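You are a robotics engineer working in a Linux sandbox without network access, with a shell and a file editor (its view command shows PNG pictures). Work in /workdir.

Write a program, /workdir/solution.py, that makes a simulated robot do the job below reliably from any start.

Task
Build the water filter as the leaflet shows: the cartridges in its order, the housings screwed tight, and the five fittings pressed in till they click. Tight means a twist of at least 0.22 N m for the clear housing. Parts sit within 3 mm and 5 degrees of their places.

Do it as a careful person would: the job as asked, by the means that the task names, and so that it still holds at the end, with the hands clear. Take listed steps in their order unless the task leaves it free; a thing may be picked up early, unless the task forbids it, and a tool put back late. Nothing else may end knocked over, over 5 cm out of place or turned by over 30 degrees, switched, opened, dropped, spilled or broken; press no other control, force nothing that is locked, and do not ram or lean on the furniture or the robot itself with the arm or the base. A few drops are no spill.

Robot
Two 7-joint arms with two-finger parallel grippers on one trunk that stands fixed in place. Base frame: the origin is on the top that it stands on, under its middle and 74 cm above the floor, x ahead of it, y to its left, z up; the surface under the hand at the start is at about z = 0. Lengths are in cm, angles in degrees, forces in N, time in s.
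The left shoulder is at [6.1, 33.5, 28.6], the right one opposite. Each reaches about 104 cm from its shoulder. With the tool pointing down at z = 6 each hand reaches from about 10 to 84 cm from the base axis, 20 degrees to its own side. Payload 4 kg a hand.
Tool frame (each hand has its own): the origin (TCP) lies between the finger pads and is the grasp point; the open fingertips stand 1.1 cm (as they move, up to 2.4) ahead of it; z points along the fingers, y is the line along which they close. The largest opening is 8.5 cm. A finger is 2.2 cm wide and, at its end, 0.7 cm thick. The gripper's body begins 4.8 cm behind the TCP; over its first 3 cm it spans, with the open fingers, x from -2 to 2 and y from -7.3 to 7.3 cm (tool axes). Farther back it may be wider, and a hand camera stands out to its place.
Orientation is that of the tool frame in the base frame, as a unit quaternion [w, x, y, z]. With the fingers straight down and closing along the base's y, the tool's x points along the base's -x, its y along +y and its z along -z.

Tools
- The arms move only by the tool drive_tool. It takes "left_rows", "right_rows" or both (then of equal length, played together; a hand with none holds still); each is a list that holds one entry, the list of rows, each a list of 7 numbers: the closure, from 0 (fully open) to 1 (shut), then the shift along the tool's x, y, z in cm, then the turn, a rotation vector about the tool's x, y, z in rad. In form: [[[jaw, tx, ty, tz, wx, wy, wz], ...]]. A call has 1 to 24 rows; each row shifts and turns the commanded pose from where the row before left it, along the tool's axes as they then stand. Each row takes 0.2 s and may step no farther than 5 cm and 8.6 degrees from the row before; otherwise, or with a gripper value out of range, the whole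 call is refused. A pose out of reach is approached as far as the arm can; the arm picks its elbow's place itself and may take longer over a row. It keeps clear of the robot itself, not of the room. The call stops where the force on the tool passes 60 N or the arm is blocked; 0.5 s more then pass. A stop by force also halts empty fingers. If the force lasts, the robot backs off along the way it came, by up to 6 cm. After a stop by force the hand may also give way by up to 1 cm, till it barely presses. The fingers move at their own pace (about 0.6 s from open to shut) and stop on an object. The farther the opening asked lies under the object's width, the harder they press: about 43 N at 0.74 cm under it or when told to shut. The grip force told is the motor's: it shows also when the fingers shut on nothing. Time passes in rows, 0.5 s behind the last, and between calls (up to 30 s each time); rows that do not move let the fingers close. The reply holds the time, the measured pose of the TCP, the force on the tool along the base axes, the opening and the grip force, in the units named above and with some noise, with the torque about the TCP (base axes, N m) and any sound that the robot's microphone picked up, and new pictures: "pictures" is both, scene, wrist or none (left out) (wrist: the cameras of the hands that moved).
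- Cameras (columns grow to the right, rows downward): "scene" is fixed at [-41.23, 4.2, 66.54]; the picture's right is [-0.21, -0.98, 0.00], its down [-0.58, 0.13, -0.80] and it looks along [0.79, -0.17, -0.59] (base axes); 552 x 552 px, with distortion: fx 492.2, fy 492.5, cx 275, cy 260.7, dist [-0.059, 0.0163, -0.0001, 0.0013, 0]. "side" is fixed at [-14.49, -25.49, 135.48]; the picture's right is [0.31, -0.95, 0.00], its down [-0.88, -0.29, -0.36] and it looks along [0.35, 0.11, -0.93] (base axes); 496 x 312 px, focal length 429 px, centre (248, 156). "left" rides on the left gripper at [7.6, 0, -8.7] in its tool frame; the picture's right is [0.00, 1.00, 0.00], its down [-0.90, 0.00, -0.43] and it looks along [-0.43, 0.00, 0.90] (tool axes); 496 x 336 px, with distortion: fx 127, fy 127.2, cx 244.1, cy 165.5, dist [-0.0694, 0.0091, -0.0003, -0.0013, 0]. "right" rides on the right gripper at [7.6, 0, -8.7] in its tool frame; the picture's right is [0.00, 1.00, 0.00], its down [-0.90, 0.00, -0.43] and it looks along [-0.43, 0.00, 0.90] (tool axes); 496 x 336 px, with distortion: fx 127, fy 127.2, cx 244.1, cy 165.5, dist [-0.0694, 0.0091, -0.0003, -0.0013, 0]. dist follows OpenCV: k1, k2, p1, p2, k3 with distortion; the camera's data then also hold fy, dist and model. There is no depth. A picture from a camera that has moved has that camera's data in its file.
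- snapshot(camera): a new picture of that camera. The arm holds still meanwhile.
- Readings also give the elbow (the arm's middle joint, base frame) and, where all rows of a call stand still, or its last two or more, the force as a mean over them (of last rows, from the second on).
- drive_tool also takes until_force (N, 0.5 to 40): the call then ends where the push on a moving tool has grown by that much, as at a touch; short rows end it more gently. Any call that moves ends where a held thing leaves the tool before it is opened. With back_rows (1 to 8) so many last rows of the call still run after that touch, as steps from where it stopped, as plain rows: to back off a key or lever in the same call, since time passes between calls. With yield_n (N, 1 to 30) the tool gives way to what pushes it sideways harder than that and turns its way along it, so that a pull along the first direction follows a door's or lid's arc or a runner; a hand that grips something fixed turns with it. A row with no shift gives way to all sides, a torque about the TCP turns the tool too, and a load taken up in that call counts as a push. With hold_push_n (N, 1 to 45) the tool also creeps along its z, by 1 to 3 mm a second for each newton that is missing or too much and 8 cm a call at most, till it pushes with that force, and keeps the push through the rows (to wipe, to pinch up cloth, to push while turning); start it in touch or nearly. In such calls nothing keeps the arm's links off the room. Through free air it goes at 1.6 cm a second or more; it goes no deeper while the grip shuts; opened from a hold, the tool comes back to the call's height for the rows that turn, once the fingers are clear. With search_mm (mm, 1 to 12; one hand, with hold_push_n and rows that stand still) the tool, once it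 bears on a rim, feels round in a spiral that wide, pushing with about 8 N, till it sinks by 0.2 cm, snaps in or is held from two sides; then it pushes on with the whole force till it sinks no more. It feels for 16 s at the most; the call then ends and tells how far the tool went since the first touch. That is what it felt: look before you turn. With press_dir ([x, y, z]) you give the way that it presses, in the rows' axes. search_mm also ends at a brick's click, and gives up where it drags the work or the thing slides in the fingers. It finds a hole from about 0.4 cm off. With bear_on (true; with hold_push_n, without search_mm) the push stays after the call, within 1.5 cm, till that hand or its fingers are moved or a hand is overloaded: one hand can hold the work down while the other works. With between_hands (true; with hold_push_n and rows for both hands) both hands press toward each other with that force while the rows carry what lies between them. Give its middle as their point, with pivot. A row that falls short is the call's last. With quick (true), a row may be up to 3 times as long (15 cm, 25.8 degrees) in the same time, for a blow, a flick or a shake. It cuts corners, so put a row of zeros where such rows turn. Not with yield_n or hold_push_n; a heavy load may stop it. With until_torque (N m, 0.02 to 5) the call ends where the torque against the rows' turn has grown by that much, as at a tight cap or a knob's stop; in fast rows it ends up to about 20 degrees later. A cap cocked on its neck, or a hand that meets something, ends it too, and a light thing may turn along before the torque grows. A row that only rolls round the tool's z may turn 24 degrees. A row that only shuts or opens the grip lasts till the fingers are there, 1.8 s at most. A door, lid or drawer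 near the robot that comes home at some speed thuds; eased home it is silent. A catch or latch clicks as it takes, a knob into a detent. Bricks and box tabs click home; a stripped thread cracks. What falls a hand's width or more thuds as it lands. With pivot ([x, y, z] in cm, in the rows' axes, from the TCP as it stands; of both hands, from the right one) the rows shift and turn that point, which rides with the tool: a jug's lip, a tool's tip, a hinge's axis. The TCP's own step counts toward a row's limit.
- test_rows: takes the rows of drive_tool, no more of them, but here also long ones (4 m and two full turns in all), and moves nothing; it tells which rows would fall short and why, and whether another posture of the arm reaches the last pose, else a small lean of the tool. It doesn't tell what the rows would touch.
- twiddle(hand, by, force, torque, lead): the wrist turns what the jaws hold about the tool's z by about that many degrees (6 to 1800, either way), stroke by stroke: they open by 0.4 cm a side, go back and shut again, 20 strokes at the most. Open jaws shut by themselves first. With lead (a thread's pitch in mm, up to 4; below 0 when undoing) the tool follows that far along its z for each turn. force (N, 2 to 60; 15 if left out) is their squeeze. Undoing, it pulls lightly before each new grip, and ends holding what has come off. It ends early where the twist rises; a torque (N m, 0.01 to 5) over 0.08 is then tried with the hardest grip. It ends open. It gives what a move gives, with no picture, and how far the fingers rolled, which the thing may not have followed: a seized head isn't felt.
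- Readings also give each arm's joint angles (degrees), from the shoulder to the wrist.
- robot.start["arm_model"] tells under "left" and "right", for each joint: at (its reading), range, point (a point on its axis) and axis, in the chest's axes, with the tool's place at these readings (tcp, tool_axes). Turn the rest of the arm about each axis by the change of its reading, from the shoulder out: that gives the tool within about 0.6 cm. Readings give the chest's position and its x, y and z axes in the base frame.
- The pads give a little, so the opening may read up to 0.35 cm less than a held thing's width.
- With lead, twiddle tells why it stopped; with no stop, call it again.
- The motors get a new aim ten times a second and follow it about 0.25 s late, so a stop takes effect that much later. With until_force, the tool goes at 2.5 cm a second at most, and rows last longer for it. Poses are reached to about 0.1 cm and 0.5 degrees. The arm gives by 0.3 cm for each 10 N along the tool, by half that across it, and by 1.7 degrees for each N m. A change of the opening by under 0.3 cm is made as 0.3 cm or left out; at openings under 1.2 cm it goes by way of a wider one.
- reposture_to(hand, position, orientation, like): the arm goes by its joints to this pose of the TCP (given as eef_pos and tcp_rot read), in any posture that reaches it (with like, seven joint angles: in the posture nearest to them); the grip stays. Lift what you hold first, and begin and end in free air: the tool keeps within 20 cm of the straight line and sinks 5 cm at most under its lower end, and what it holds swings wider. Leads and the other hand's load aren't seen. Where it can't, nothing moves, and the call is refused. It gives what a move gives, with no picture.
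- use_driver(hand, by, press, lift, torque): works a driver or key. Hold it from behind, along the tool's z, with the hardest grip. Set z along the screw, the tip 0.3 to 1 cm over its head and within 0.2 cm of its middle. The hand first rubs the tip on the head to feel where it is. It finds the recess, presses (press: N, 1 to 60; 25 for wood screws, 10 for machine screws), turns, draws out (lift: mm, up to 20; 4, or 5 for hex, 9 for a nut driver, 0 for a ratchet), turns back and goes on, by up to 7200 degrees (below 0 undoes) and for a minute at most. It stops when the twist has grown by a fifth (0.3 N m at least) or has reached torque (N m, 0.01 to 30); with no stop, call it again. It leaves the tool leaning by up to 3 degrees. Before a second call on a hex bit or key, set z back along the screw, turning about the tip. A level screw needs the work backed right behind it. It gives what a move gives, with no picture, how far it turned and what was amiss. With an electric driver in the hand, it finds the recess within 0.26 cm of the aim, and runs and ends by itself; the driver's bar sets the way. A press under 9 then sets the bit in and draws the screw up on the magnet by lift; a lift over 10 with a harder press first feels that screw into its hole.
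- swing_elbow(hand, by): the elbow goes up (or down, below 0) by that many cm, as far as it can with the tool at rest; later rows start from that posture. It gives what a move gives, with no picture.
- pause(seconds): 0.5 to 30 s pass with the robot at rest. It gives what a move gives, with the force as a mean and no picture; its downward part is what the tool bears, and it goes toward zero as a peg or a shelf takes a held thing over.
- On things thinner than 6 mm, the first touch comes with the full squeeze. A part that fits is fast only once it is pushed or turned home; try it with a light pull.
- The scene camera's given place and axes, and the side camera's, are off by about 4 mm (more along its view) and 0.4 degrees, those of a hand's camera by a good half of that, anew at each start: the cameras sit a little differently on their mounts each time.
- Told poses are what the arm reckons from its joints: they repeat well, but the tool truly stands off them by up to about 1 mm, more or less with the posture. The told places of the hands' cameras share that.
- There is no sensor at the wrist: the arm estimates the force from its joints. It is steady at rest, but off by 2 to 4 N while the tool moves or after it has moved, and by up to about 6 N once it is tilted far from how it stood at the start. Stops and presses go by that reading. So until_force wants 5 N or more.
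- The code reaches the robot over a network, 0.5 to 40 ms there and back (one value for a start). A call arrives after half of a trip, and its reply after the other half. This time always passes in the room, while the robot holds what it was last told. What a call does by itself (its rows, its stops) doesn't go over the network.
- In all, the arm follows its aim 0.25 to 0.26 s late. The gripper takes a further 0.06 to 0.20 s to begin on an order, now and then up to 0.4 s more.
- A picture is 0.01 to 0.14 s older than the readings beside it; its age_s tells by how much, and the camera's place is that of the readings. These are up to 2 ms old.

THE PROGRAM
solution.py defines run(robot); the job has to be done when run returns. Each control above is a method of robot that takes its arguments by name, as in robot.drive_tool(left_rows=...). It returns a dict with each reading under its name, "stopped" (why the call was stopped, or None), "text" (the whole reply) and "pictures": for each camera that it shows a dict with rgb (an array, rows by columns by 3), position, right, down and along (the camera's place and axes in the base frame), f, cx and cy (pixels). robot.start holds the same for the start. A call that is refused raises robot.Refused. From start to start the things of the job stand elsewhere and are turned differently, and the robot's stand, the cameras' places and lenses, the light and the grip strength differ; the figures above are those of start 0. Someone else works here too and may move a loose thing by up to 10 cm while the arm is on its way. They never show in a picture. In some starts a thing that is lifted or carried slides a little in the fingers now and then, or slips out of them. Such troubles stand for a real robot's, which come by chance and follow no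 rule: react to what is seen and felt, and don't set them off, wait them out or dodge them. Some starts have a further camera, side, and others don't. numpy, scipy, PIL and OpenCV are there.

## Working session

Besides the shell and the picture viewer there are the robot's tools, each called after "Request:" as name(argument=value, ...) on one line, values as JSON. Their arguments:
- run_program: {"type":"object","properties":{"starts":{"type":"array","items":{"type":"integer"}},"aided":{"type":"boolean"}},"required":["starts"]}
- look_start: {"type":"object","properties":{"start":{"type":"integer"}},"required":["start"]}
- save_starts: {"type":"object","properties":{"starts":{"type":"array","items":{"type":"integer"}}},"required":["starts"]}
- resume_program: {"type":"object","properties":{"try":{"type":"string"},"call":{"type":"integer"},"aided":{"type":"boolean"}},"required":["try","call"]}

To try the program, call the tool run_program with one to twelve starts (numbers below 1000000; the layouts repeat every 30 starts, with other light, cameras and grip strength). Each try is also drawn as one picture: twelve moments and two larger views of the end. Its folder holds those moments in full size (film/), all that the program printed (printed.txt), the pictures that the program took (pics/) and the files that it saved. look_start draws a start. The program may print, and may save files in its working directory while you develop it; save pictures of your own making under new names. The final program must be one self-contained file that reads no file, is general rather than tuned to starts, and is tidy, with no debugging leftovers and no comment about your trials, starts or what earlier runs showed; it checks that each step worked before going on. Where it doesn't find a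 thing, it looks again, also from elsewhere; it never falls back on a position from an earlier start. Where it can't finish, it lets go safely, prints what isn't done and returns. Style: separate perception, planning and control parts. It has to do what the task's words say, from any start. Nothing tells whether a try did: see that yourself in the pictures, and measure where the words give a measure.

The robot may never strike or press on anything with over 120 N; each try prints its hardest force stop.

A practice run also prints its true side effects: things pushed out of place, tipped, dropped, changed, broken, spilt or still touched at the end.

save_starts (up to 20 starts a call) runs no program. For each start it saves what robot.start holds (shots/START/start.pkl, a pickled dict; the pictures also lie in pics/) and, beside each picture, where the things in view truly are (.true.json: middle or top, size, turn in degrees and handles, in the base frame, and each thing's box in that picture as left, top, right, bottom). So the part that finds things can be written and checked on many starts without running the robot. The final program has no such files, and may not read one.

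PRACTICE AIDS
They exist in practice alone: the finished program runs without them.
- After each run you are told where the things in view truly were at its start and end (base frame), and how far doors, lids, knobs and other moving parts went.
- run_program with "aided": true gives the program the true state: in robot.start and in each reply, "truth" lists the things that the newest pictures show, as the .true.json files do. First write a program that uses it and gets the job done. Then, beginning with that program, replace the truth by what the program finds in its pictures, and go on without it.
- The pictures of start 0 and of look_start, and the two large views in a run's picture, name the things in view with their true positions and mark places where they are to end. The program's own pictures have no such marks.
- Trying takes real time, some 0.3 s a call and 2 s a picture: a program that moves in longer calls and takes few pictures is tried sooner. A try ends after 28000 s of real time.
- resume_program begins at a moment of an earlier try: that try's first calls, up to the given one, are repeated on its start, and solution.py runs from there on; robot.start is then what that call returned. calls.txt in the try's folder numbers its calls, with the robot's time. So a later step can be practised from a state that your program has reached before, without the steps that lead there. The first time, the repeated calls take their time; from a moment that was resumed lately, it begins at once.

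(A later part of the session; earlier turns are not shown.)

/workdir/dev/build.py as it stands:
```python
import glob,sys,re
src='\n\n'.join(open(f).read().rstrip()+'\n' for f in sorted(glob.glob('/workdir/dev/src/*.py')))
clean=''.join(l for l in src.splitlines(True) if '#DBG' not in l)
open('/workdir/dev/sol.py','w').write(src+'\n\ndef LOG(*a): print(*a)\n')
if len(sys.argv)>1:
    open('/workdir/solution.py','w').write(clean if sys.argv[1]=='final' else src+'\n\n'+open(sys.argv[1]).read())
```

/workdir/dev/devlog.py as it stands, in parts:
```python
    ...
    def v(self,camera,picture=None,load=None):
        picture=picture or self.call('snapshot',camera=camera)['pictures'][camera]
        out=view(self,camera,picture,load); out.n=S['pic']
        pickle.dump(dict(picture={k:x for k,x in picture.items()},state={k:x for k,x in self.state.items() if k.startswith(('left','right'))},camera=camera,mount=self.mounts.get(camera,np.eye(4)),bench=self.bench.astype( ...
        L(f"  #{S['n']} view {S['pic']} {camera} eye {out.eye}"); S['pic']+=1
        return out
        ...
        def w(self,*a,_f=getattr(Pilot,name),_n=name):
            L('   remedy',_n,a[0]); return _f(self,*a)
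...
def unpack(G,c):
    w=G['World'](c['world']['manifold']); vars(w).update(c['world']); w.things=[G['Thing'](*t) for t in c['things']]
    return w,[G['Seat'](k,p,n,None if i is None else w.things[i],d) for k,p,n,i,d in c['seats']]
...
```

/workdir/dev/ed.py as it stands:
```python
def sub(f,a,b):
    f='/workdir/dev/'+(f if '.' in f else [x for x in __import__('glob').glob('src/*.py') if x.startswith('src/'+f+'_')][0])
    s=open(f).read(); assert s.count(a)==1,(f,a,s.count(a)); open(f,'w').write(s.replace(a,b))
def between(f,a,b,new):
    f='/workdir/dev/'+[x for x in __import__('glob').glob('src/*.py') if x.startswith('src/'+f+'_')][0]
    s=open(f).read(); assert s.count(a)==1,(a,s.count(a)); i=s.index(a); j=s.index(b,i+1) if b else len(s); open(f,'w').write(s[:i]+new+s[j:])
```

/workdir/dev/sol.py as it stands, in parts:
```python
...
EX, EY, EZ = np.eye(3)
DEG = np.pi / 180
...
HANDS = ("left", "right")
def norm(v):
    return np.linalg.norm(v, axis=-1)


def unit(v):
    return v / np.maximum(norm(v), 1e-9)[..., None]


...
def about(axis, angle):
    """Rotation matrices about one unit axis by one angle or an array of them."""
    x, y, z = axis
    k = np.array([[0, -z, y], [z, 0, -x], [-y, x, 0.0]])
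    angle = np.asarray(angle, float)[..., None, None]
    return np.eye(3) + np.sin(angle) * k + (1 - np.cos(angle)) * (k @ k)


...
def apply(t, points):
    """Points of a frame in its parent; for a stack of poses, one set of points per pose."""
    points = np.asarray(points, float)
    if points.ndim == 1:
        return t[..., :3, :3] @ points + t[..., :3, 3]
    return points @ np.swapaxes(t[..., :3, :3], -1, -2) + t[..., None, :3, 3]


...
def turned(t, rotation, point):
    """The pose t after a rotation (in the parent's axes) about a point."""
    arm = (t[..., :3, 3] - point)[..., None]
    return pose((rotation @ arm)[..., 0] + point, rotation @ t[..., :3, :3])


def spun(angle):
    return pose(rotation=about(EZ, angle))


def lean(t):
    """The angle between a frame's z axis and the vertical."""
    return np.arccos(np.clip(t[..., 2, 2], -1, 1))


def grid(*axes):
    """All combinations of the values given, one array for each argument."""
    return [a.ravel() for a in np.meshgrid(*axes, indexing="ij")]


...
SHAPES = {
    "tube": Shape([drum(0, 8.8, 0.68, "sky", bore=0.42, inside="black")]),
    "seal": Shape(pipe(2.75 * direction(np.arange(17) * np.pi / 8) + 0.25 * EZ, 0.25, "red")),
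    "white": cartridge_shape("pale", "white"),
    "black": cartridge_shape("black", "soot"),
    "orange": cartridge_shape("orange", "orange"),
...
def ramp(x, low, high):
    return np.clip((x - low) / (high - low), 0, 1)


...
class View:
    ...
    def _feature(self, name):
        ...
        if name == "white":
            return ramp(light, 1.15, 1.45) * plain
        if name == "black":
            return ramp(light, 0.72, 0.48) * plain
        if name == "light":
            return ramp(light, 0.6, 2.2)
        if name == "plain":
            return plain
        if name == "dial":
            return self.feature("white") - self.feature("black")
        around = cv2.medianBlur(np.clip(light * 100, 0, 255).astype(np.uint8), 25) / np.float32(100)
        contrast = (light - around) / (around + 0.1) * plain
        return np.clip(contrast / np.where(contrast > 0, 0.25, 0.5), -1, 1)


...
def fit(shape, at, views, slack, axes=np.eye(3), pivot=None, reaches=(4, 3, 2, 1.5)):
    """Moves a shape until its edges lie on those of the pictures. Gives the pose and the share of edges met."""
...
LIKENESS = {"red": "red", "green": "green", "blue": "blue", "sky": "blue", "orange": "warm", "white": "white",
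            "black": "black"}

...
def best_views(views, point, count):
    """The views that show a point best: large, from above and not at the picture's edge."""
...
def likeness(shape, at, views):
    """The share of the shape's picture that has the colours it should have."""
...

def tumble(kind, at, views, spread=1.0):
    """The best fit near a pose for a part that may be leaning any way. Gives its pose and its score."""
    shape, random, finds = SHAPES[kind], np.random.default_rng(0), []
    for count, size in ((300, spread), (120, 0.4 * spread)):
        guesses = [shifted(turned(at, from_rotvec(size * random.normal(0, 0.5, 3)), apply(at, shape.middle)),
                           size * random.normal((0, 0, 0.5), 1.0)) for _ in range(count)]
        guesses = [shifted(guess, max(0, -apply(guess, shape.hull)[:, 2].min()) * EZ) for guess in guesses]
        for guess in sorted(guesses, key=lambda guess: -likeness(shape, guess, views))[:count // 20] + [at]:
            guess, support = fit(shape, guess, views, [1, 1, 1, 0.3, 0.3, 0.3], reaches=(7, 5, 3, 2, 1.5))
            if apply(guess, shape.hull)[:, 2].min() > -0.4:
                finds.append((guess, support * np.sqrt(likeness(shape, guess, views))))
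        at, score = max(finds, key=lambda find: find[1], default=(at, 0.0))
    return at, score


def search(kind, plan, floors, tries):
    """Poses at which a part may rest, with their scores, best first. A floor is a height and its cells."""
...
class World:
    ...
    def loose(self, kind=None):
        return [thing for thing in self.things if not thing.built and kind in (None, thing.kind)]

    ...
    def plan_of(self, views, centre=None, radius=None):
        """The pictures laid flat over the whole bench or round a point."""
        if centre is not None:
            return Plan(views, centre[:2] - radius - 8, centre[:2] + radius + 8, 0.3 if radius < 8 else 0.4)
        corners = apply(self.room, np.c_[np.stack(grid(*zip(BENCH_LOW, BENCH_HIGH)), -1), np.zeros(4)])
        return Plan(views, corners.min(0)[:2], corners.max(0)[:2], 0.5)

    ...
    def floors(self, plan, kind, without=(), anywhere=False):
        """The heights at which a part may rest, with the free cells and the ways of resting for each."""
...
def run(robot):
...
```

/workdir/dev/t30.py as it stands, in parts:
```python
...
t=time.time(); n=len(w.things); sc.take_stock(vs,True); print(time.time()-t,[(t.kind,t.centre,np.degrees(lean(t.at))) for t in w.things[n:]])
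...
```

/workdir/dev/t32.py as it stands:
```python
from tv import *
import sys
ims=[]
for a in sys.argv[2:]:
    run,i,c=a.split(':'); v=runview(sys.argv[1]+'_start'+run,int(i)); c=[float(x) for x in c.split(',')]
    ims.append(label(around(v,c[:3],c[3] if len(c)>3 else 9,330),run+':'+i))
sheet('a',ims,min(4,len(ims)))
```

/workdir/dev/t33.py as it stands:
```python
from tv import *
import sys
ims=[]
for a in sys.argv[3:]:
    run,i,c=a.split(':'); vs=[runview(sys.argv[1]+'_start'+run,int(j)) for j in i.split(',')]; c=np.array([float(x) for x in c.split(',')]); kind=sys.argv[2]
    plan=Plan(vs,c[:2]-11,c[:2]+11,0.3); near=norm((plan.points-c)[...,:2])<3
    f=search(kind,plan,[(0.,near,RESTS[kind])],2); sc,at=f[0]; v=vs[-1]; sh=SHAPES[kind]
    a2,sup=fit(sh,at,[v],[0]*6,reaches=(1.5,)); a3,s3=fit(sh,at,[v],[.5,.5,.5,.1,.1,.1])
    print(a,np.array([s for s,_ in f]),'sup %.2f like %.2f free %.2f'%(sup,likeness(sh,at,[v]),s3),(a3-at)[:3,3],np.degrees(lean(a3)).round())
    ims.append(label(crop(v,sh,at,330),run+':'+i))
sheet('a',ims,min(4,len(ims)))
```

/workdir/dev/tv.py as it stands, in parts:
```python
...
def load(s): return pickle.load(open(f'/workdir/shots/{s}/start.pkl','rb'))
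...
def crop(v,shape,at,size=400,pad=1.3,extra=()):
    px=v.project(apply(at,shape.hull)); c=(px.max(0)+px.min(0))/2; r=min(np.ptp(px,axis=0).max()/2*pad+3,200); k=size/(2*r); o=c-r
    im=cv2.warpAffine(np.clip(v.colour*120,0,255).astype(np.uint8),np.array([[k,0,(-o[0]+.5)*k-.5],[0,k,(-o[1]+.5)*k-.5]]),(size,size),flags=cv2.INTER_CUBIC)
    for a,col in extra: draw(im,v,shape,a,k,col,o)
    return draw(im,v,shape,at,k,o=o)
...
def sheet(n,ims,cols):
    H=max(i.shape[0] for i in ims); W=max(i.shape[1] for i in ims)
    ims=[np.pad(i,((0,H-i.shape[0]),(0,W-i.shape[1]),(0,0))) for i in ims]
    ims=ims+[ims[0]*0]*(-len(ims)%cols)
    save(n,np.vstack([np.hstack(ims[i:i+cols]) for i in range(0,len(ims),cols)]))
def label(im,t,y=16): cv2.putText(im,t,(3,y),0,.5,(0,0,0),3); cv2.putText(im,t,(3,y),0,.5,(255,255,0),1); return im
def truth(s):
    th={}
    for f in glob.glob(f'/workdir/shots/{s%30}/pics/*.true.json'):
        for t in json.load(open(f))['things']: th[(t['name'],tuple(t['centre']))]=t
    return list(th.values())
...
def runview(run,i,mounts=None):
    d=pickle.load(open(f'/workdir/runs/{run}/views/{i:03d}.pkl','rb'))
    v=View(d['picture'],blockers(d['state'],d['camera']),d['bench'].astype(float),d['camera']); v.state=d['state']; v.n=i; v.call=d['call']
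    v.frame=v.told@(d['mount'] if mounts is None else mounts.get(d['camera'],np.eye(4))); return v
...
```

```bash
cd /workdir/runs; grep -H "PRINT.*held thing left" */log.txt | sed 's/the left arm was stopped on its way: stopped in//; s/the right arm was stopped on its way: stopped in//' | cut -c1-100; ls -d 02[0-8]* | tr '\n' ' '; cd ../dev; ./lg 028_start14 566 582 M | cut -c1-330
```

```text
023_start2/log.txt:PRINT the seal of socket 3:  row 2 (left hand): the held thing left the tool; the
024_start2/log.txt:PRINT the collar of socket 1:  row 7 (right hand): the held thing left the tool; 
024_start6/log.txt:PRINT the tap:  row 6 (right hand): the held thing left the tool; the commanded p
028_start12/log.txt:PRINT the knob:  row 3 (left hand): the held thing left the tool; the commanded 
028_start14/log.txt:PRINT the seal of socket 3:  row 6 (left hand): the held thing left the tool; th
028_start16/log.txt:PRINT the seal of socket 2:  row 8 (left hand): the held thing left the tool; th
028_start16/log.txt:PRINT the white cartridge of socket 1:  row 6 (left hand): the held thing left t
028_start19/log.txt:PRINT the seal of socket 3:  row 5 (left hand): the held thing left the tool; th
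020_start0 020_start1 020_start10 020_start11 020_start2 020_start3 020_start4 020_start5 020_start6 020_start7 020_start8 020_start9 021_start0 022_start0 022_start2 023_start0 023_start2 024_start0 024_start1 024_start2 024_start3 024_start4 024_start6 024_start8 024_start9 025_start0 026_start0 027_start0 028_start12 028_start13 028_start14 028_start15 028_start16 028_start17 028_start18 028_start19 028_start20 028_start21 028_start22 028_start23 #566 l n5 {uf7.0} t797 p[28.24,20.83,16.07] F[-0.4,-0.1,0.6] M-0.02 w3.27 !r5 touch; the commanded pose now lies on the row's line,as far along as the tool got
down [0. 0.1 4.07] force [-0.4 -0.1 0.6] tips 13.70
#567 twidd l n0 {'by': 1200,'force': 25,'torque': 0.15,'lead': 3} t859 p[28.3,20.71,15.67] F[-0.7,0.0,-0.8] M-0.11 w4.83 fingers rolled: 496.0 | strokes: 8
#568 twidd l n0 {'by': 1200,'force': 25,'torque': 0.15,'lead': 3} t890 p[28.29,20.71,15.7] F[-0.3,0.3,-0.5] M-0.11 w3.31 fingers rolled: 2.0 | strokes: 5 | stopped: the arm has no room for t
#569 l n1 t891 p[28.29,20.71,15.7] F[-0.4,0.1,-0.9] M-0.11 w4.26
#570 l n12 {uf7.0} t893 p[28.22,20.61,15.37] F[-0.3,0.9,0.7] M-0.2 w4.26 !r6 touch; the commanded pose now lies on the row's line,as far along as the tool got
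#571 l n1 t894 p[28.26,20.6,15.93] F[-0.5,0.9,-1.1] M0.06 w4.26
housing tight False foot 3.72
#572 twidd l n0 {'by': -1300,'force': 45,'lead': -3} t939 p[28.44,20.65,16.98] F[-0.8,2.3,-2.1] M-0.07 w3.31 fingers rolled: -670.0 | strokes: 4 | stopped: it has come off its thread and is 
PRINT the housing of socket 1: it doesn't run down its thread
#573 l n2 t942 p[28.48,20.75,25.71] F[-0.7,0.7,-0.2] M0.06 w4.14
remedy clear_way left
remedy raise_elbow left
#574 swing l n0 {'by': 1.5654302604079362} t943 p[28.47,20.74,25.72] F[-0.8,0.8,-0.2] M-0.02 w4.14
remedy clear_way left
remedy detour left
remedy clear_way left
#575 l n11 t947 p[42.21,16.54,24.04] F[-0.7,0.3,-1.3] M0.1 w4.14
#576 l n13 t950 p[37.75,55.65,16.66] F[-1.0,0.9,0.3] M0.09 w4.14
#577 view 125 left
in hand 0.00 free 0.00 change [0. 0. 0.] pitch 0.0 width 4.14
#578 l n1 t951 p[38.06,55.64,15.17] F[-0.3,1.6,0.7] M-0.07 w4.14
#579 l n5 {uf7.0} t953 p[38.03,55.6,12.78] F[-0.3,1.4,0.2] M-0.04 w4.14
PRINT the housing of socket 1: the part slipped out
#580 l n2 t954 p[38.06,55.57,17.81] F[-1.3,1.5,-0.7] M-0.04 w4.14
#581 l n1 t954 p[35.45,54.03,16.85] F[-1.1,0.7,-1.1] M-0.2 w4.14
#582 view 126 left
```

```bash
cd /workdir/dev; grep -E "#56[678] " ../runs/028_start14/log.txt | cut -c1-420; grep -h "twidd" ../runs/028_start*/log.txt | grep -v "'by': -" | sed -E 's/.*(q\[[^]]*\]).*rolled: ([0-9.]+) \| strokes: ([0-9]+)(.{0,60}).*/\1 \2 \3 \4/' | sort -k8 -n | cut -c1-130 | head -50
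```

```text
  #566 drive l n5 {'until_force': 7.0} t797 p[28.24, 20.83, 16.07] F[-0.4, -0.1, 0.6] M-0.02 w3.27 q[99, 31, 98, 134, 143, -57, -117] stopped in row 5 (left hand): the force on the tool changed by as much as was asked; the commanded pose now lies on the row's line, as far along as the tool got STOP stopped in row 5 (left hand): the force on the tool changed by as much as was asked; the c
  #567 twidd l n0 {'by': 1200, 'force': 25, 'torque': 0.15, 'lead': 3} t859 p[28.3, 20.71, 15.67] F[-0.7, 0.0, -0.8] M-0.11 w4.83 q[50, 7, 23, 133, 176, -42, 175] fingers rolled: 496.0 | strokes: 8 
  #568 twidd l n0 {'by': 1200, 'force': 25, 'torque': 0.15, 'lead': 3} t890 p[28.29, 20.71, 15.7] F[-0.3, 0.3, -0.5] M-0.11 w3.31 q[50, 7, 23, 133, 176, -42, 175] fingers rolled: 2.0 | strokes: 5 | stopped: the arm has no room for the strokes STOP the arm has no room for the strokes
q[50, 7, 23, 133, 176, -42, 175] 2.0 5  | stopped: the arm has no room for the strokes STOP the arm
q[26, 25, -36, 112, 20, 49, 28] 41.0 2  | stopped: the twist at the wrist rose to the torque asked 
q[4, 20, -49, 124, 22, 45, 27] 41.0 2  | stopped: the twist at the wrist rose to the torque asked 
q[33, 37, -44, 96, 29, 58, 84] 71.0 3  | stopped: the twist at the wrist rose to the torque asked 
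q[31, 38, -46, 97, 31, 59, 88] 72.0 3  | stopped: the twist at the wrist rose to the torque asked 
q[-5, 26, -64, 124, 33, 49, 89] 95.0 3  | stopped: the twist at the wrist rose to the torque asked 
q[25, 28, -42, 111, 25, 50, 67] 95.0 3  | stopped: the twist at the wrist rose to the torque asked 
q[7, 4, -8, 137, 1, 39, -21] 95.0 3  | stopped: the twist at the wrist rose to the torque asked 
q[-27, 20, -68, 131, 27, 45, 67] 113.0 4  | stopped: the twist at the wrist rose to the torque asked 
q[13, 32, -58, 112, 34, 54, 80] 113.0 3  | stopped: the twist at the wrist rose to the torque asked 
q[35, 37, -40, 94, 25, 60, 73] 126.0 3  | stopped: the twist at the wrist rose to the torque asked 
q[-7, 6, -12, 135, -1, 42, 88] 143.0 3  | stopped: the twist at the wrist rose to the torque asked 
q[49, 30, -22, 98, 16, 54, 17] 180.0 4  | stopped: the twist at the wrist rose to the torque asked 
q[-84, -41, -77, 132, -44, 62, 38] 360.0 5  | stopped: the twist at the wrist rose to the torque asked 
q[43, 19, 10, 116, 175, -45, 157] 367.0 9  | stopped: the twist at the wrist rose to the torque asked 
q[50, 7, 23, 133, 176, -42, 175] 496.0 8  
q[42, 19, 9, 116, 176, -46, 167] 508.0 9  
q[-92, -12, -111, 133, -10, 42, 162] 580.0 4  
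q[-14, 6, -19, 135, 0, 42, 153] 730.0 5  
q[-12, 50, -92, 123, 55, 71, 176] 780.0 5  
q[1, 9, -30, 132, 6, 41, 144] 780.0 5  
q[23, 50, -68, 94, 47, 71, 169] 780.0 5  
q[4, 54, -87, 112, 57, 75, 176] 790.0 5  
q[8, 45, -76, 110, 50, 66, 175] 800.0 5  
q[16, 4, 1, 137, -1, 38, -157] 810.0 6  
q[23, 49, -69, 96, 48, 71, 172] 810.0 6  
q[22, 48, -69, 96, 48, 70, 165] 820.0 6  
q[5, 50, -84, 112, 54, 72, 175] 850.0 6  
q[-10, 57, -98, 123, 58, 78, 175] 860.0 6  
q[12, 36, -61, 110, 36, 56, 100] 866.0 7  | stopped: the twist at the wrist rose to the torque asked 
q[-7, 36, -76, 122, 43, 58, 127] 871.0 7  | stopped: the twist at the wrist rose to the torque asked 
q[11, 7, -17, 133, 4, 40, 85] 871.0 7  | stopped: the twist at the wrist rose to the torque asked 
q[34, 41, -48, 93, 33, 62, 113] 871.0 7  | stopped: the twist at the wrist rose to the torque asked 
q[-9, 41, -82, 122, 48, 61, 118] 881.0 7  | stopped: the twist at the wrist rose to the torque asked 
q[-2, 27, -61, 122, 31, 50, 57] 884.0 7  | stopped: the twist at the wrist rose to the torque asked 
q[57, 43, -19, 75, 15, 65, 30] 884.0 7  | stopped: the twist at the wrist rose to the torque asked 
q[61, 25, 4, 106, -2, 49, -25] 888.0 7  | stopped: the twist at the wrist rose to the torque asked 
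q[-2, 27, -63, 120, 32, 51, 74] 889.0 7  | stopped: the twist at the wrist rose to the torque asked 
q[1, 20, -50, 124, 21, 46, 40] 889.0 7  | stopped: the twist at the wrist rose to the torque asked 
q[51, 30, -15, 98, 9, 54, -22] 889.0 7  | stopped: the twist at the wrist rose to the torque asked 
q[62, 17, 35, 122, -16, 45, -38] 890.0 7  | stopped: the twist at the wrist rose to the torque asked 
q[27, 9, -4, 131, 4, 42, -2] 894.0 7  | stopped: the twist at the wrist rose to the torque asked 
q[27, 26, -37, 111, 21, 49, 34] 904.0 7  | stopped: the twist at the wrist rose to the torque asked 
q[-18, 29, -55, 115, -150, -52, -1] 905.0 7  | stopped: the twist at the wrist rose to the torque asked 
q[16, 30, -45, 109, 26, 52, 78] 905.0 7  | stopped: the twist at the wrist rose to the torque asked 
q[26, 46, -66, 97, 47, 69, 166] 1000.0 6  
```

```bash
cd /workdir/runs; grep -H "locate" 02[48]*/log.txt | awk '{s=$5; n=$7; if (s<0.25 || n<0.19) {split($1,a,"/"); print substr(a[1],2,2) ":" substr(a[1],10), $3, s, n, $9}}' | awk '{k=$1" "$2; v[k]=v[k]" "$3"/"$4} END{for(k in v) print k, v[k]}' | sort | cut -c1-220
```

```text
24:6 plug  0.23/0.00
24:9 connector  0.34/0.00
28:12 housing  0.10/0.09
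28:14 housing  0.19/0.20 0.41/0.12 0.35/0.12 0.38/0.10
28:14 knob  0.39/0.03
28:14 tap  0.22/0.20 0.13/0.11 0.13/0.18 0.24/0.18
28:15 collar  0.23/0.21 0.20/0.21
28:15 housing  0.17/0.16 0.18/0.16 0.18/0.17 0.15/0.14 0.16/0.15 0.18/0.16 0.19/0.17 0.18/0.16 0.20/0.18 0.19/0.17 0.18/0.17 0.18/0.17 0.18/0.16 0.20/0.18 0.19/0.17 0.19/0.18
28:16 white  0.22/0.06 0.13/0.12 0.18/0.09 0.10/0.10 0.11/0.10 0.13/0.11 0.17/0.16
28:17 plug  0.45/0.11
28:17 tap  0.20/0.21 0.20/0.11 0.19/0.19 0.22/0.11 0.07/0.07 0.24/0.24 0.17/0.06 0.18/0.24 0.22/0.22
28:19 housing  0.36/0.12
28:20 housing  0.37/0.13 0.07/0.07
28:20 knob  0.40/0.12 0.39/0.17
28:21 housing  0.27/0.16
28:21 knob  0.00/0.00 0.23/0.21 0.22/0.20
```

```bash
cd /workdir/dev; cat > t36.py <<'E'
# list poor locates: run kind -> view numbers and place
import re,sys
for a in sys.argv[2:]:
    s,kind=a.split(':'); v=None; out=[]
    for l in open(f'/workdir/runs/{sys.argv[1]}_start{s}/log.txt'):
        m=re.search(r' view (\d+)',l)
        if m: v=m[1]
        m=re.search(r'locate %s score (\S+) newest (\S+) lean (\S+) at \[(.*?)\]'%kind,l)
        if m: out.append(f"{v}({m[1]},{m[2]},L{m[3]})@{','.join('%.1f'%float(x) for x in m[4].split())}")
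    print(a,' '.join(out[:9]))
E
python3 t36.py 028 17:tap 14:tap 15:housing 21:knob 20:knob 14:housing
```

```text
17:tap 157(0.20,0.21,L94)@52.3,-22.5,1.0 162(0.27,0.24,L95)@32.6,-18.6,0.9 163(0.20,0.11,L96)@32.6,-18.7,0.9 168(0.19,0.19,L94)@45.1,-20.2,0.9 171(0.31,0.28,L94)@41.3,-19.9,0.9 172(0.22,0.11,L94)@41.3,-19.9,0.9 175(0.07,0.07,L95)@26.3,-37.2,0.9 179(0.24,0.24,L94)@45.2,-19.2,0.9 180(0.17,0.06,L94)@45.2,-19.1,0.9
14:tap 223(0.26,0.26,L94)@52.6,25.8,0.9 225(0.22,0.20,L94)@52.6,25.9,0.7 231(0.13,0.11,L94)@40.6,14.0,0.8 237(0.13,0.18,L96)@34.6,-2.3,1.0 242(0.26,0.26,L94)@47.1,-13.8,0.9 243(0.24,0.18,L93)@47.1,-13.8,0.8 248(0.33,0.33,L94)@11.2,10.4,0.9 249(0.35,0.38,L94)@11.0,10.5,1.0 251(0.47,0.43,L95)@22.9,-19.7,0.8
15:housing 101(0.44,0.40,L90)@35.4,-28.2,2.8 102(0.44,0.40,L90)@35.4,-28.1,2.8 103(0.45,0.41,L90)@35.5,-28.1,2.8 104(0.44,0.40,L90)@35.5,-28.1,2.8 105(0.40,0.36,L90)@35.4,-28.1,2.8 106(0.46,0.42,L90)@35.5,-28.1,2.8 107(0.44,0.40,L90)@35.4,-28.1,2.8 108(0.47,0.43,L90)@35.4,-28.1,2.8 109(0.17,0.16,L90)@35.3,-28.0,2.8
21:knob 156(0.32,0.32,L60)@48.5,-14.0,1.2 157(0.25,0.29,L0)@49.2,-12.9,1.5 158(0.30,0.37,L0)@49.2,-13.1,1.5 159(0.00,0.00,L0)@49.2,-13.1,1.5 162(0.23,0.21,L180)@53.2,-21.3,1.5 163(0.29,0.31,L180)@53.2,-21.3,1.5 165(0.22,0.20,L90)@45.6,42.4,1.6 169(0.35,0.32,L90)@45.7,42.5,1.5 170(0.37,0.35,L90)@45.7,42.5,1.5
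20:knob 162(0.29,0.26,L180)@36.2,-1.5,1.5 163(0.30,0.28,L180)@36.2,-1.5,1.5 165(0.59,0.53,L89)@40.1,50.4,1.5 166(0.40,0.12,L89)@40.1,50.3,1.5 169(0.52,0.48,L90)@40.0,50.4,1.5 170(0.39,0.17,L90)@40.0,50.3,1.5
14:housing 109(0.39,0.35,L90)@9.1,-8.6,2.8 110(0.42,0.42,L90)@9.1,-8.6,2.8 112(0.46,0.42,L90)@35.9,58.0,2.8 113(0.40,0.26,L90)@35.9,58.0,2.8 115(0.49,0.44,L0)@35.3,57.7,5.5 116(0.43,0.32,L0)@35.3,57.7,5.5 120(0.53,0.48,L1)@50.4,52.8,5.5 121(0.48,0.38,L1)@50.4,52.9,5.5 146(0.19,0.20,L90)@28.7,-19.9,2.8
```

```bash
cd /workdir/dev; python3 t33.py 028 tap 17:157:52.3,-22.5,1 17:162:32.6,-18.6,1 17:168:45.1,-20.2,1 17:179:45.2,-19.2,1 14:223:52.6,25.8,1 14:231:40.6,14,1 14:242:47.1,-13.8,1 14:249:11,10.5,1; cp ../v/a.png ../v/b.png;  python3 t33.py 028 knob 21:156:48.5,-14,1 21:158:49.2,-13.1,1 21:163:53.2,-21.3,1 21:165:45.6,42.4,1 20:163:36.2,-1.5,1 20:165:40.1,50.4,1 20:166:40.1,50.4,1 20:170:40.1,50.4,1
```

```text
17:157:52.3,-22.5,1 [0.2  0.2  0.19 0.19] sup 0.20 like 1.00 free 0.20 [0.   0.03 0.06] 95.0
17:162:32.6,-18.6,1 [0.25 0.15 0.13 0.09] sup 0.25 like 1.00 free 0.25 [-0.1  -0.16 -0.1 ] 94.0
17:168:45.1,-20.2,1 [0.26 0.25 0.22 0.16] sup 0.31 like 0.68 free 0.33 [-0.36  0.03 -0.54] 91.0
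17:179:45.2,-19.2,1 [0.32 0.24 0.21 0.2 ] sup 0.36 like 0.78 free 0.35 [0.1  0.02 0.1 ] 94.0
14:223:52.6,25.8,1 [0.24 0.19 0.14 0.13] sup 0.29 like 0.68 free 0.32 [-0.03 -0.2  -0.04] 93.0
14:231:40.6,14,1 [0.17 0.16 0.08 0.08] sup 0.20 like 0.74 free 0.24 [0.37 0.04 0.52] 97.0
14:242:47.1,-13.8,1 [0.26 0.26 0.22 0.08] sup 0.27 like 1.00 free 0.28 [ 0.08  0.01 -0.22] 93.0
14:249:11,10.5,1 [0.42 0.24 0.19 0.12] sup 0.42 like 1.00 free 0.45 [-0.12  0.04 -0.01] 95.0
21:156:48.5,-14,1 [0.31 0.29 0.2  0.16 0.02] sup 0.32 like 1.00 free 0.32 [ 0.02  0.03 -0.02] 59.0
21:158:49.2,-13.1,1 [0.43 0.38 0.3  0.25] sup 0.43 like 0.99 free 0.48 [-0.09  0.05  0.06] 178.0
21:163:53.2,-21.3,1 [0.34 0.18 0.17 0.15] sup 0.34 like 1.00 free 0.40 [-0.01  0.   -0.29] 180.0
21:165:45.6,42.4,1 [0.18 0.15 0.13 0.09] sup 0.21 like 0.79 free 0.21 [ 0.01 -0.03  0.03] 180.0
20:163:36.2,-1.5,1 [0.29 0.21 0.15 0.09 0.05 0.04] sup 0.30 like 0.97 free 0.35 [ 0.06  0.07 -0.13] 177.0
20:165:40.1,50.4,1 [0.41 0.26 0.23 0.17] sup 0.41 like 1.00 free 0.41 [-0.02 -0.06  0.  ] 59.0
20:166:40.1,50.4,1 [0.27 0.22 0.11 0.1  0.08] sup 0.26 like 0.98 free 0.28 [-0.02  0.01 -0.04] 60.0
20:170:40.1,50.4,1 [0.27 0.24 0.12 0.1  0.1 ] sup 0.27 like 0.98 free 0.29 [-0.02  0.02 -0.04] 60.0
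```

View /workdir/v/b.png

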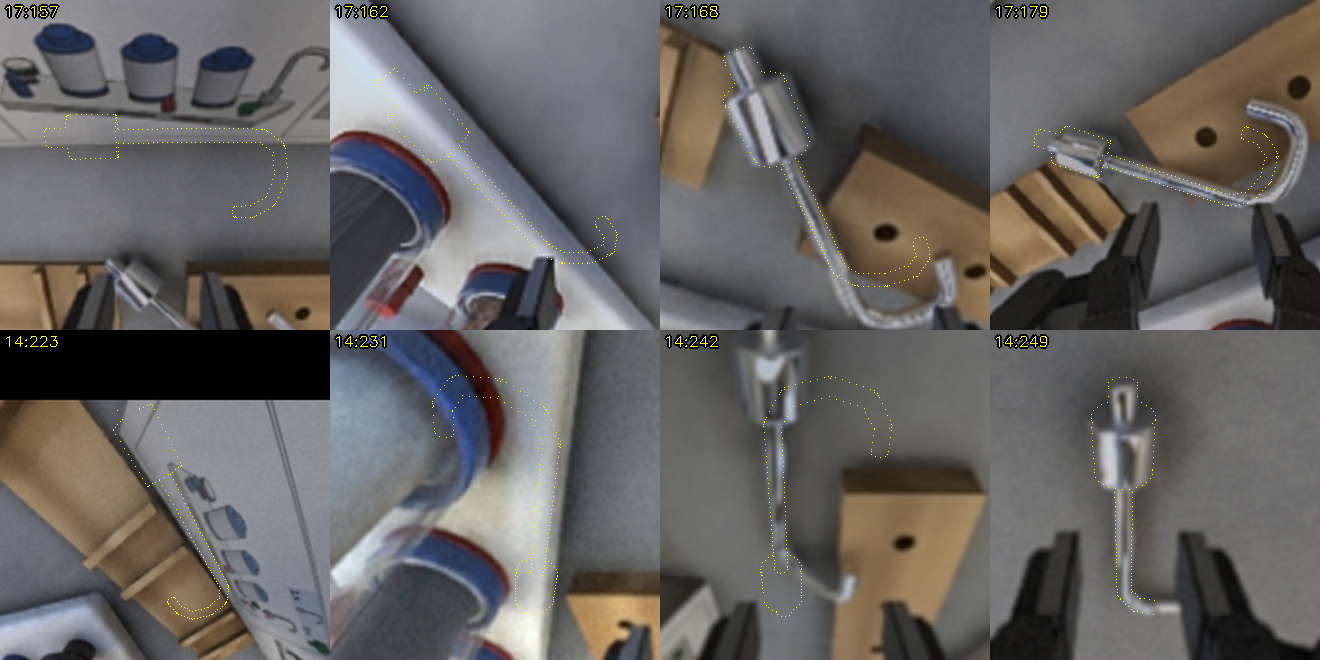

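View /workdir/v/a.png

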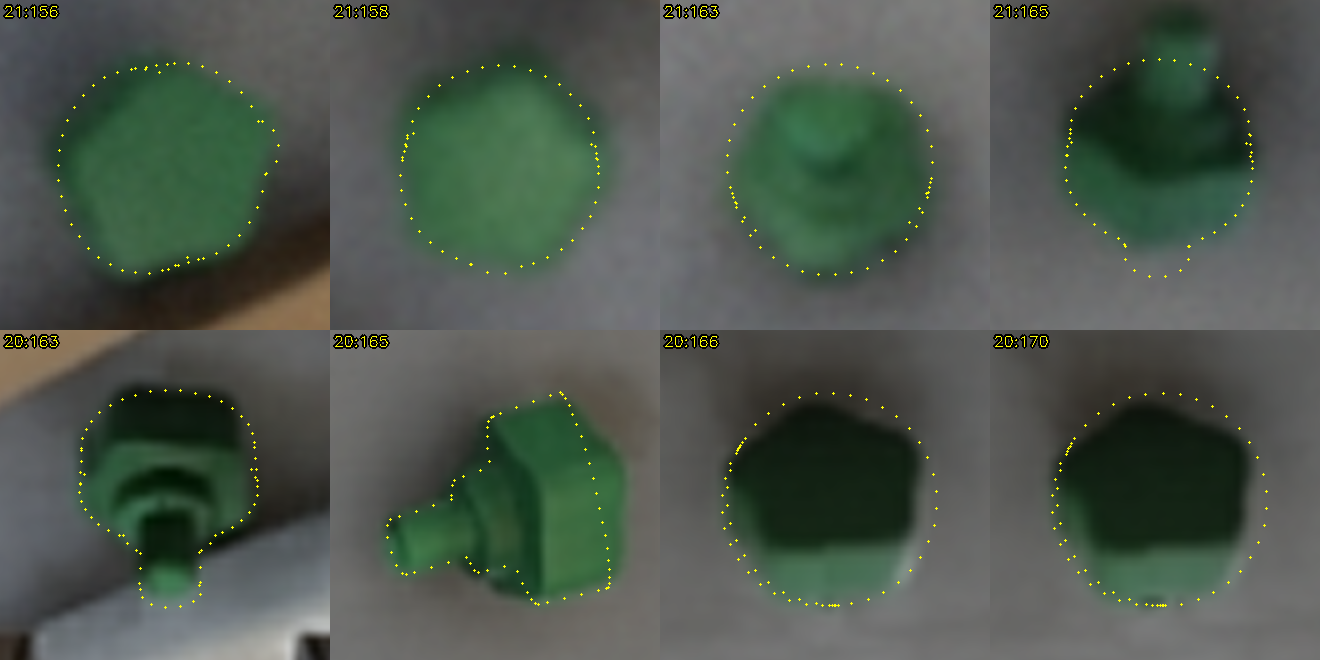

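```bash
cd /workdir/dev; ls ../shots | tr '\n' ' '; python3 - <<'E'
from tv import *
import collections
print(collections.Counter(t['name'] for s in range(30) for t in truth(s)))
for s in (14,17): print([t for t in truth(s) if 'tap' in t['name'] or 'knob' in t['name']])
E
cat t30.py
```

```text
0 1 10 11 12 13 14 15 16 17 18 19 2 20 21 22 23 24 25 26 27 28 29 3 4 5 6 7 8 9 Counter({'red seal': 90, 'core tube': 90, 'clear housing': 90, 'grey collar': 89, 'white cartridge': 30, 'black cartridge': 30, 'orange cartridge': 30, 'pressure gauge': 30, 'blue hose connector': 1})
[]
[]
from tv import *
import devlog,sys
run=sys.argv[1]; ck=sys.argv[2]; a,b=int(sys.argv[3]),int(sys.argv[4]); kind=sys.argv[5]
c=pickle.load(open(sorted(glob.glob(f'/workdir/runs/{run}/ckpt/{ck}_*'))[0],'rb')); w,seats=devlog.unpack(vars(sol),c)
vs=[v for v in runviews(run) if a<=v.call<=b]; print([v.n for v in vs])
for t in w.loose(kind)[:1]: w.things.remove(t); print('was',t.centre)
class R: arms=ARMS
sc=Scout(R(),None,w); sc.glance=lambda *a,**k:[]
t=time.time(); n=len(w.things); sc.take_stock(vs,True); print(time.time()-t,[(t.kind,t.centre,np.degrees(lean(t.at))) for t in w.things[n:]])
ims=[crop(v,t.shape,t.at,300) for t in w.things[n:] for v in best_views(vs,t.centre,3)]
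if ims: sheet('a',ims,3)
for t in w.things[n:]:
    s=[s for s in seats if s.kind==kind and not s.thing][0]; m=plan_move(ARMS,w,t,s); print(m and (m.hand,m.costs[:3],m.stopover is not None,(t.at@m.tools[0])[:3,2:].T))
```

```bash
cd /workdir/dev; PYTHONPATH=. python3 - <<'E'
from ed import *
sub('d','''        if name == "dial":''','''        if name == "shine":
            return ramp(cv2.morphologyEx(light, cv2.MORPH_GRADIENT, np.ones((5, 5))), 0.25, 0.7) * plain
        if name == "dial":''')
sub('d','''            "black": "black"}''','''            "black": "black", "chrome": "shine", "steel": "shine"}''')
sub('d','''def tumble(kind''','''def propped(at, views):
    """The best fit for a tap whose body lies about here and whose spout may rest on something."""
    shape, finds = SHAPES["tap"], []
    body = apply(at, 2.4 * EZ)
    for rise, roll in zip(*grid(np.array([0, 7, 14]) * DEG, np.arange(-8, 8) * np.pi / 8)):
        guess = turned(at @ spun(roll), about(unit(np.cross(at[:3, 2], EZ)), rise), body)
        if apply(guess, shape.hull)[:, 2].min() > at[2, 3] - 1.9:
            finds.append((guess, likeness(shape, guess, views)))
    slack = [0.5, 0.5, 0.05, 0.1, 0.1, 0.1]
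    finds = [fit(shape, guess, views, slack, pivot=body) for guess, _ in sorted(finds, key=lambda find: -find[1])[:4]]
    return max(((at, support * np.sqrt(likeness(shape, at, views))) for at, support in finds), key=lambda find: find[1])


def tumble(kind''')
E
python3 build.py; cat > t37.py <<'E'
from tv import *
import devlog,sys
from multiprocessing import Pool
def one(run):
    c=pickle.load(open(sorted(glob.glob(f'/workdir/runs/{run}/ckpt/00_*'))[0],'rb')); w,seats=devlog.unpack(vars(sol),c)
    vs=[runview(run,i,c['mounts']) for i in range(40) if os.path.exists(f'/workdir/runs/{run}/views/{i:03d}.pkl')]
    vs=[v for v in vs if v.call<=c['n'] and v.camera in HANDS and v.call>0]
    old=w.loose('tap'); w.things=[t for t in w.things if t not in old]
    plan=w.plan_of(vs); t=time.time()
    f=search('tap',plan,w.floors(plan,'tap'),5); t1=time.time()-t
    g=[]
    for s,at in f[:5]:
        nv=best_views(vs,apply(at,SHAPES['tap'].middle),4); a,s2=propped(at,nv); g.append((max(s,s2),s,s2,a if s2>s else at,nv))
    g.sort(key=lambda x:-x[0]); b=g[0]; cen=apply(b[3],SHAPES['tap'].middle)
    rest=[x for x in g if norm(apply(x[3],SHAPES['tap'].middle)-cen)>4]
    print(run,'flat %.2f prop %.2f'%b[1:3],'next %.2f'%(rest[0][0] if rest else 0),cen,'lean %.0f roll %.0f'%(np.degrees(lean(b[3])),np.degrees(np.arcsin(b[3][2,0]))),'old',old and norm(old[0].centre-cen).round(1),'t %.1f %.1f'%(t1,time.time()-t-t1),flush=True)
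    return label(crop(b[4][0],SHAPES['tap'],b[3],220),run[9:])
runs=[f'020_start{i}' for i in range(12)]+[f'028_start{i}' for i in range(12,24)]
with Pool(4) as p: ims=p.map(one,runs)
sheet('a',ims,6)
E
nproc; python3 t37.py 2>&1 | sort -t t -k3 -n
```

```text
2


                           ~~~~~^^^^^^^^^^
                       ~~~~~~~~~~~~~~~~~~~~~~~~~~~~~~~~~~~~~~~~~~~~~~~~~~~^^^
                    ~~~~^^^^^^^^^^^^^^^
           ~~~~~~~~~~~~~~~~~~~~~~~~~~~~~~~~~~~~~~~~~~~~~~~~~~~~~~~^^
    c=pickle.load(open(sorted(glob.glob(f'/workdir/runs/{run}/ckpt/00_*'))[0],'rb')); w,seats=devlog.unpack(vars(sol),c)
    raise self._value
    result = (True, func(*args, **kwds))
    return list(map(*args))
    return self._map_async(func, iterable, mapstar, chunksize).get()
    with Pool(4) as p: ims=p.map(one,runs)
  File "/workdir/dev/t37.py", line 19, in <module>
  File "/workdir/dev/t37.py", line 5, in one
"""
"""
IndexError: list index out of range
IndexError: list index out of range
The above exception was the direct cause of the following exception:
Traceback (most recent call last):
Traceback (most recent call last):
multiprocessing.pool.RemoteTraceback: 
028_start12 flat 0.16 prop 0.49 next 0.19 [ 21.9  -16.67   1.09] lean 91 roll -1 old 0.4 t 5.2 3.4
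028_start13 flat 0.40 prop 0.51 next 0.00 [ 74.11 -22.1    1.1 ] lean 92 roll 1 old 0.3 t 8.4 2.2
028_start14 flat 0.12 prop 0.35 next 0.18 [ 47.39 -16.58   2.1 ] lean 93 roll 39 old [] t 5.8 3.4
028_start15 flat 0.49 prop 0.53 next 0.13 [ 39.25 -21.2    0.98] lean 92 roll -2 old 0.2 t 5.6 3.0
028_start16 flat 0.24 prop 0.45 next 0.16 [52.52 -5.18  1.03] lean 92 roll -0 old 0.2 t 5.1 3.1
028_start17 flat 0.06 prop 0.17 next 0.14 [ 32.75 -30.98   2.77] lean 93 roll 86 old [] t 6.2 3.5
028_start18 flat 0.54 prop 0.57 next 0.19 [ 26.99 -17.02   0.95] lean 94 roll 2 old 0.1 t 5.0 3.0
028_start19 flat 0.28 prop 0.47 next 0.18 [38.21 -4.7   1.15] lean 78 roll -30 old 0.3 t 5.6 3.4
028_start20 flat 0.40 prop 0.46 next 0.25 [  8.92 -17.55   0.99] lean 94 roll 2 old 0.1 t 2.6 1.3
028_start21 flat 0.23 prop 0.34 next 0.15 [ 24.42 -29.04   1.12] lean 91 roll -0 old 0.4 t 2.7 1.4
028_start22 flat 0.31 prop 0.48 next 0.18 [ 38.27 -23.38   1.73] lean 94 roll 26 old 1.0 t 2.6 1.4
028_start23 flat 0.44 prop 0.50 next 0.00 [ 53.07 -22.82   1.08] lean 92 roll 1 old 0.2 t 2.5 1.4
```

View /workdir/v/a.png

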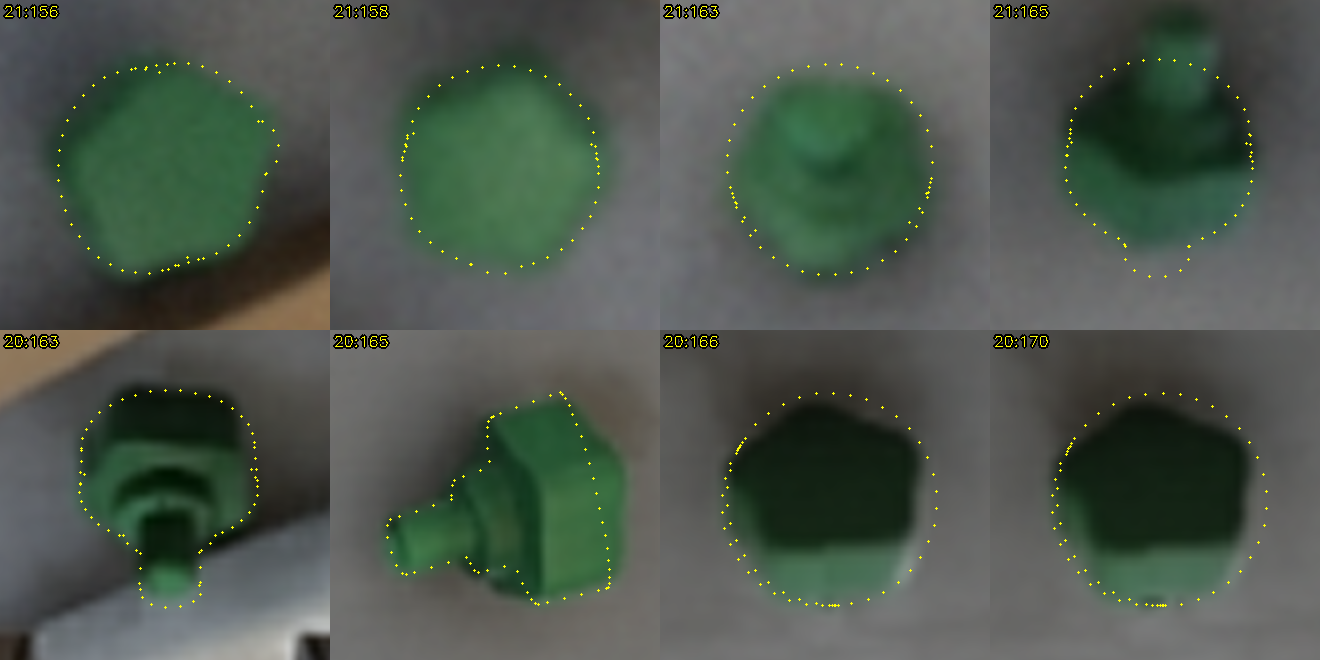

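```bash
cd /workdir/dev; sed -i "s/runs=.*/runs=[f'024_start{i}' for i in (0,1,2,3,4,6,8,9) if glob.glob(f'..\/runs\/024_start{i}\/ckpt\/00*')]+[f'028_start{i}' for i in range(12,24)]/; s/Pool(4)/Pool(2)/" t37.py; python3 t37.py 2>&1 | grep 024; python3 t32.py 028 17:168:45,-19,1,9 17:179:45,-19,1,9 17:171:45,-19,1,9; cp ../v/a.png ../v/b.png; python3 t37.py >/dev/null
```

```text
024_start3 flat 0.17 prop 0.33 next 0.13 [48.85 -6.5   1.02] lean 92 roll -1 old 0.3 t 2.8 1.6
024_start0 flat 0.46 prop 0.50 next 0.23 [ 70.32 -18.75   0.94] lean 93 roll -1 old 0.1 t 4.2 1.2
024_start4 flat 0.07 prop 0.20 next 0.19 [ 51.77 -18.05   1.03] lean 93 roll 1 old 0.2 t 2.6 1.3
024_start1 flat 0.15 prop 0.49 next 0.21 [ 69.99 -21.44   1.12] lean 92 roll 1 old 0.3 t 3.9 1.3
024_start6 flat 0.48 prop 0.55 next 0.20 [ 71.66 -35.61   1.02] lean 94 roll 3 old 0.2 t 3.8 1.2
024_start2 flat 0.46 prop 0.52 next 0.13 [ 29.82 -25.47   1.01] lean 93 roll 0 old 0.2 t 2.7 1.5
024_start8 flat 0.18 prop 0.63 next 0.28 [ 20.05 -66.63   0.92] lean 95 roll 2 old 0.1 t 2.5 0.9
024_start9 flat 0.32 prop 0.37 next 0.12 [ 38.84 -12.13   0.99] lean 93 roll -1 old 0.2 t 2.4 1.3
```

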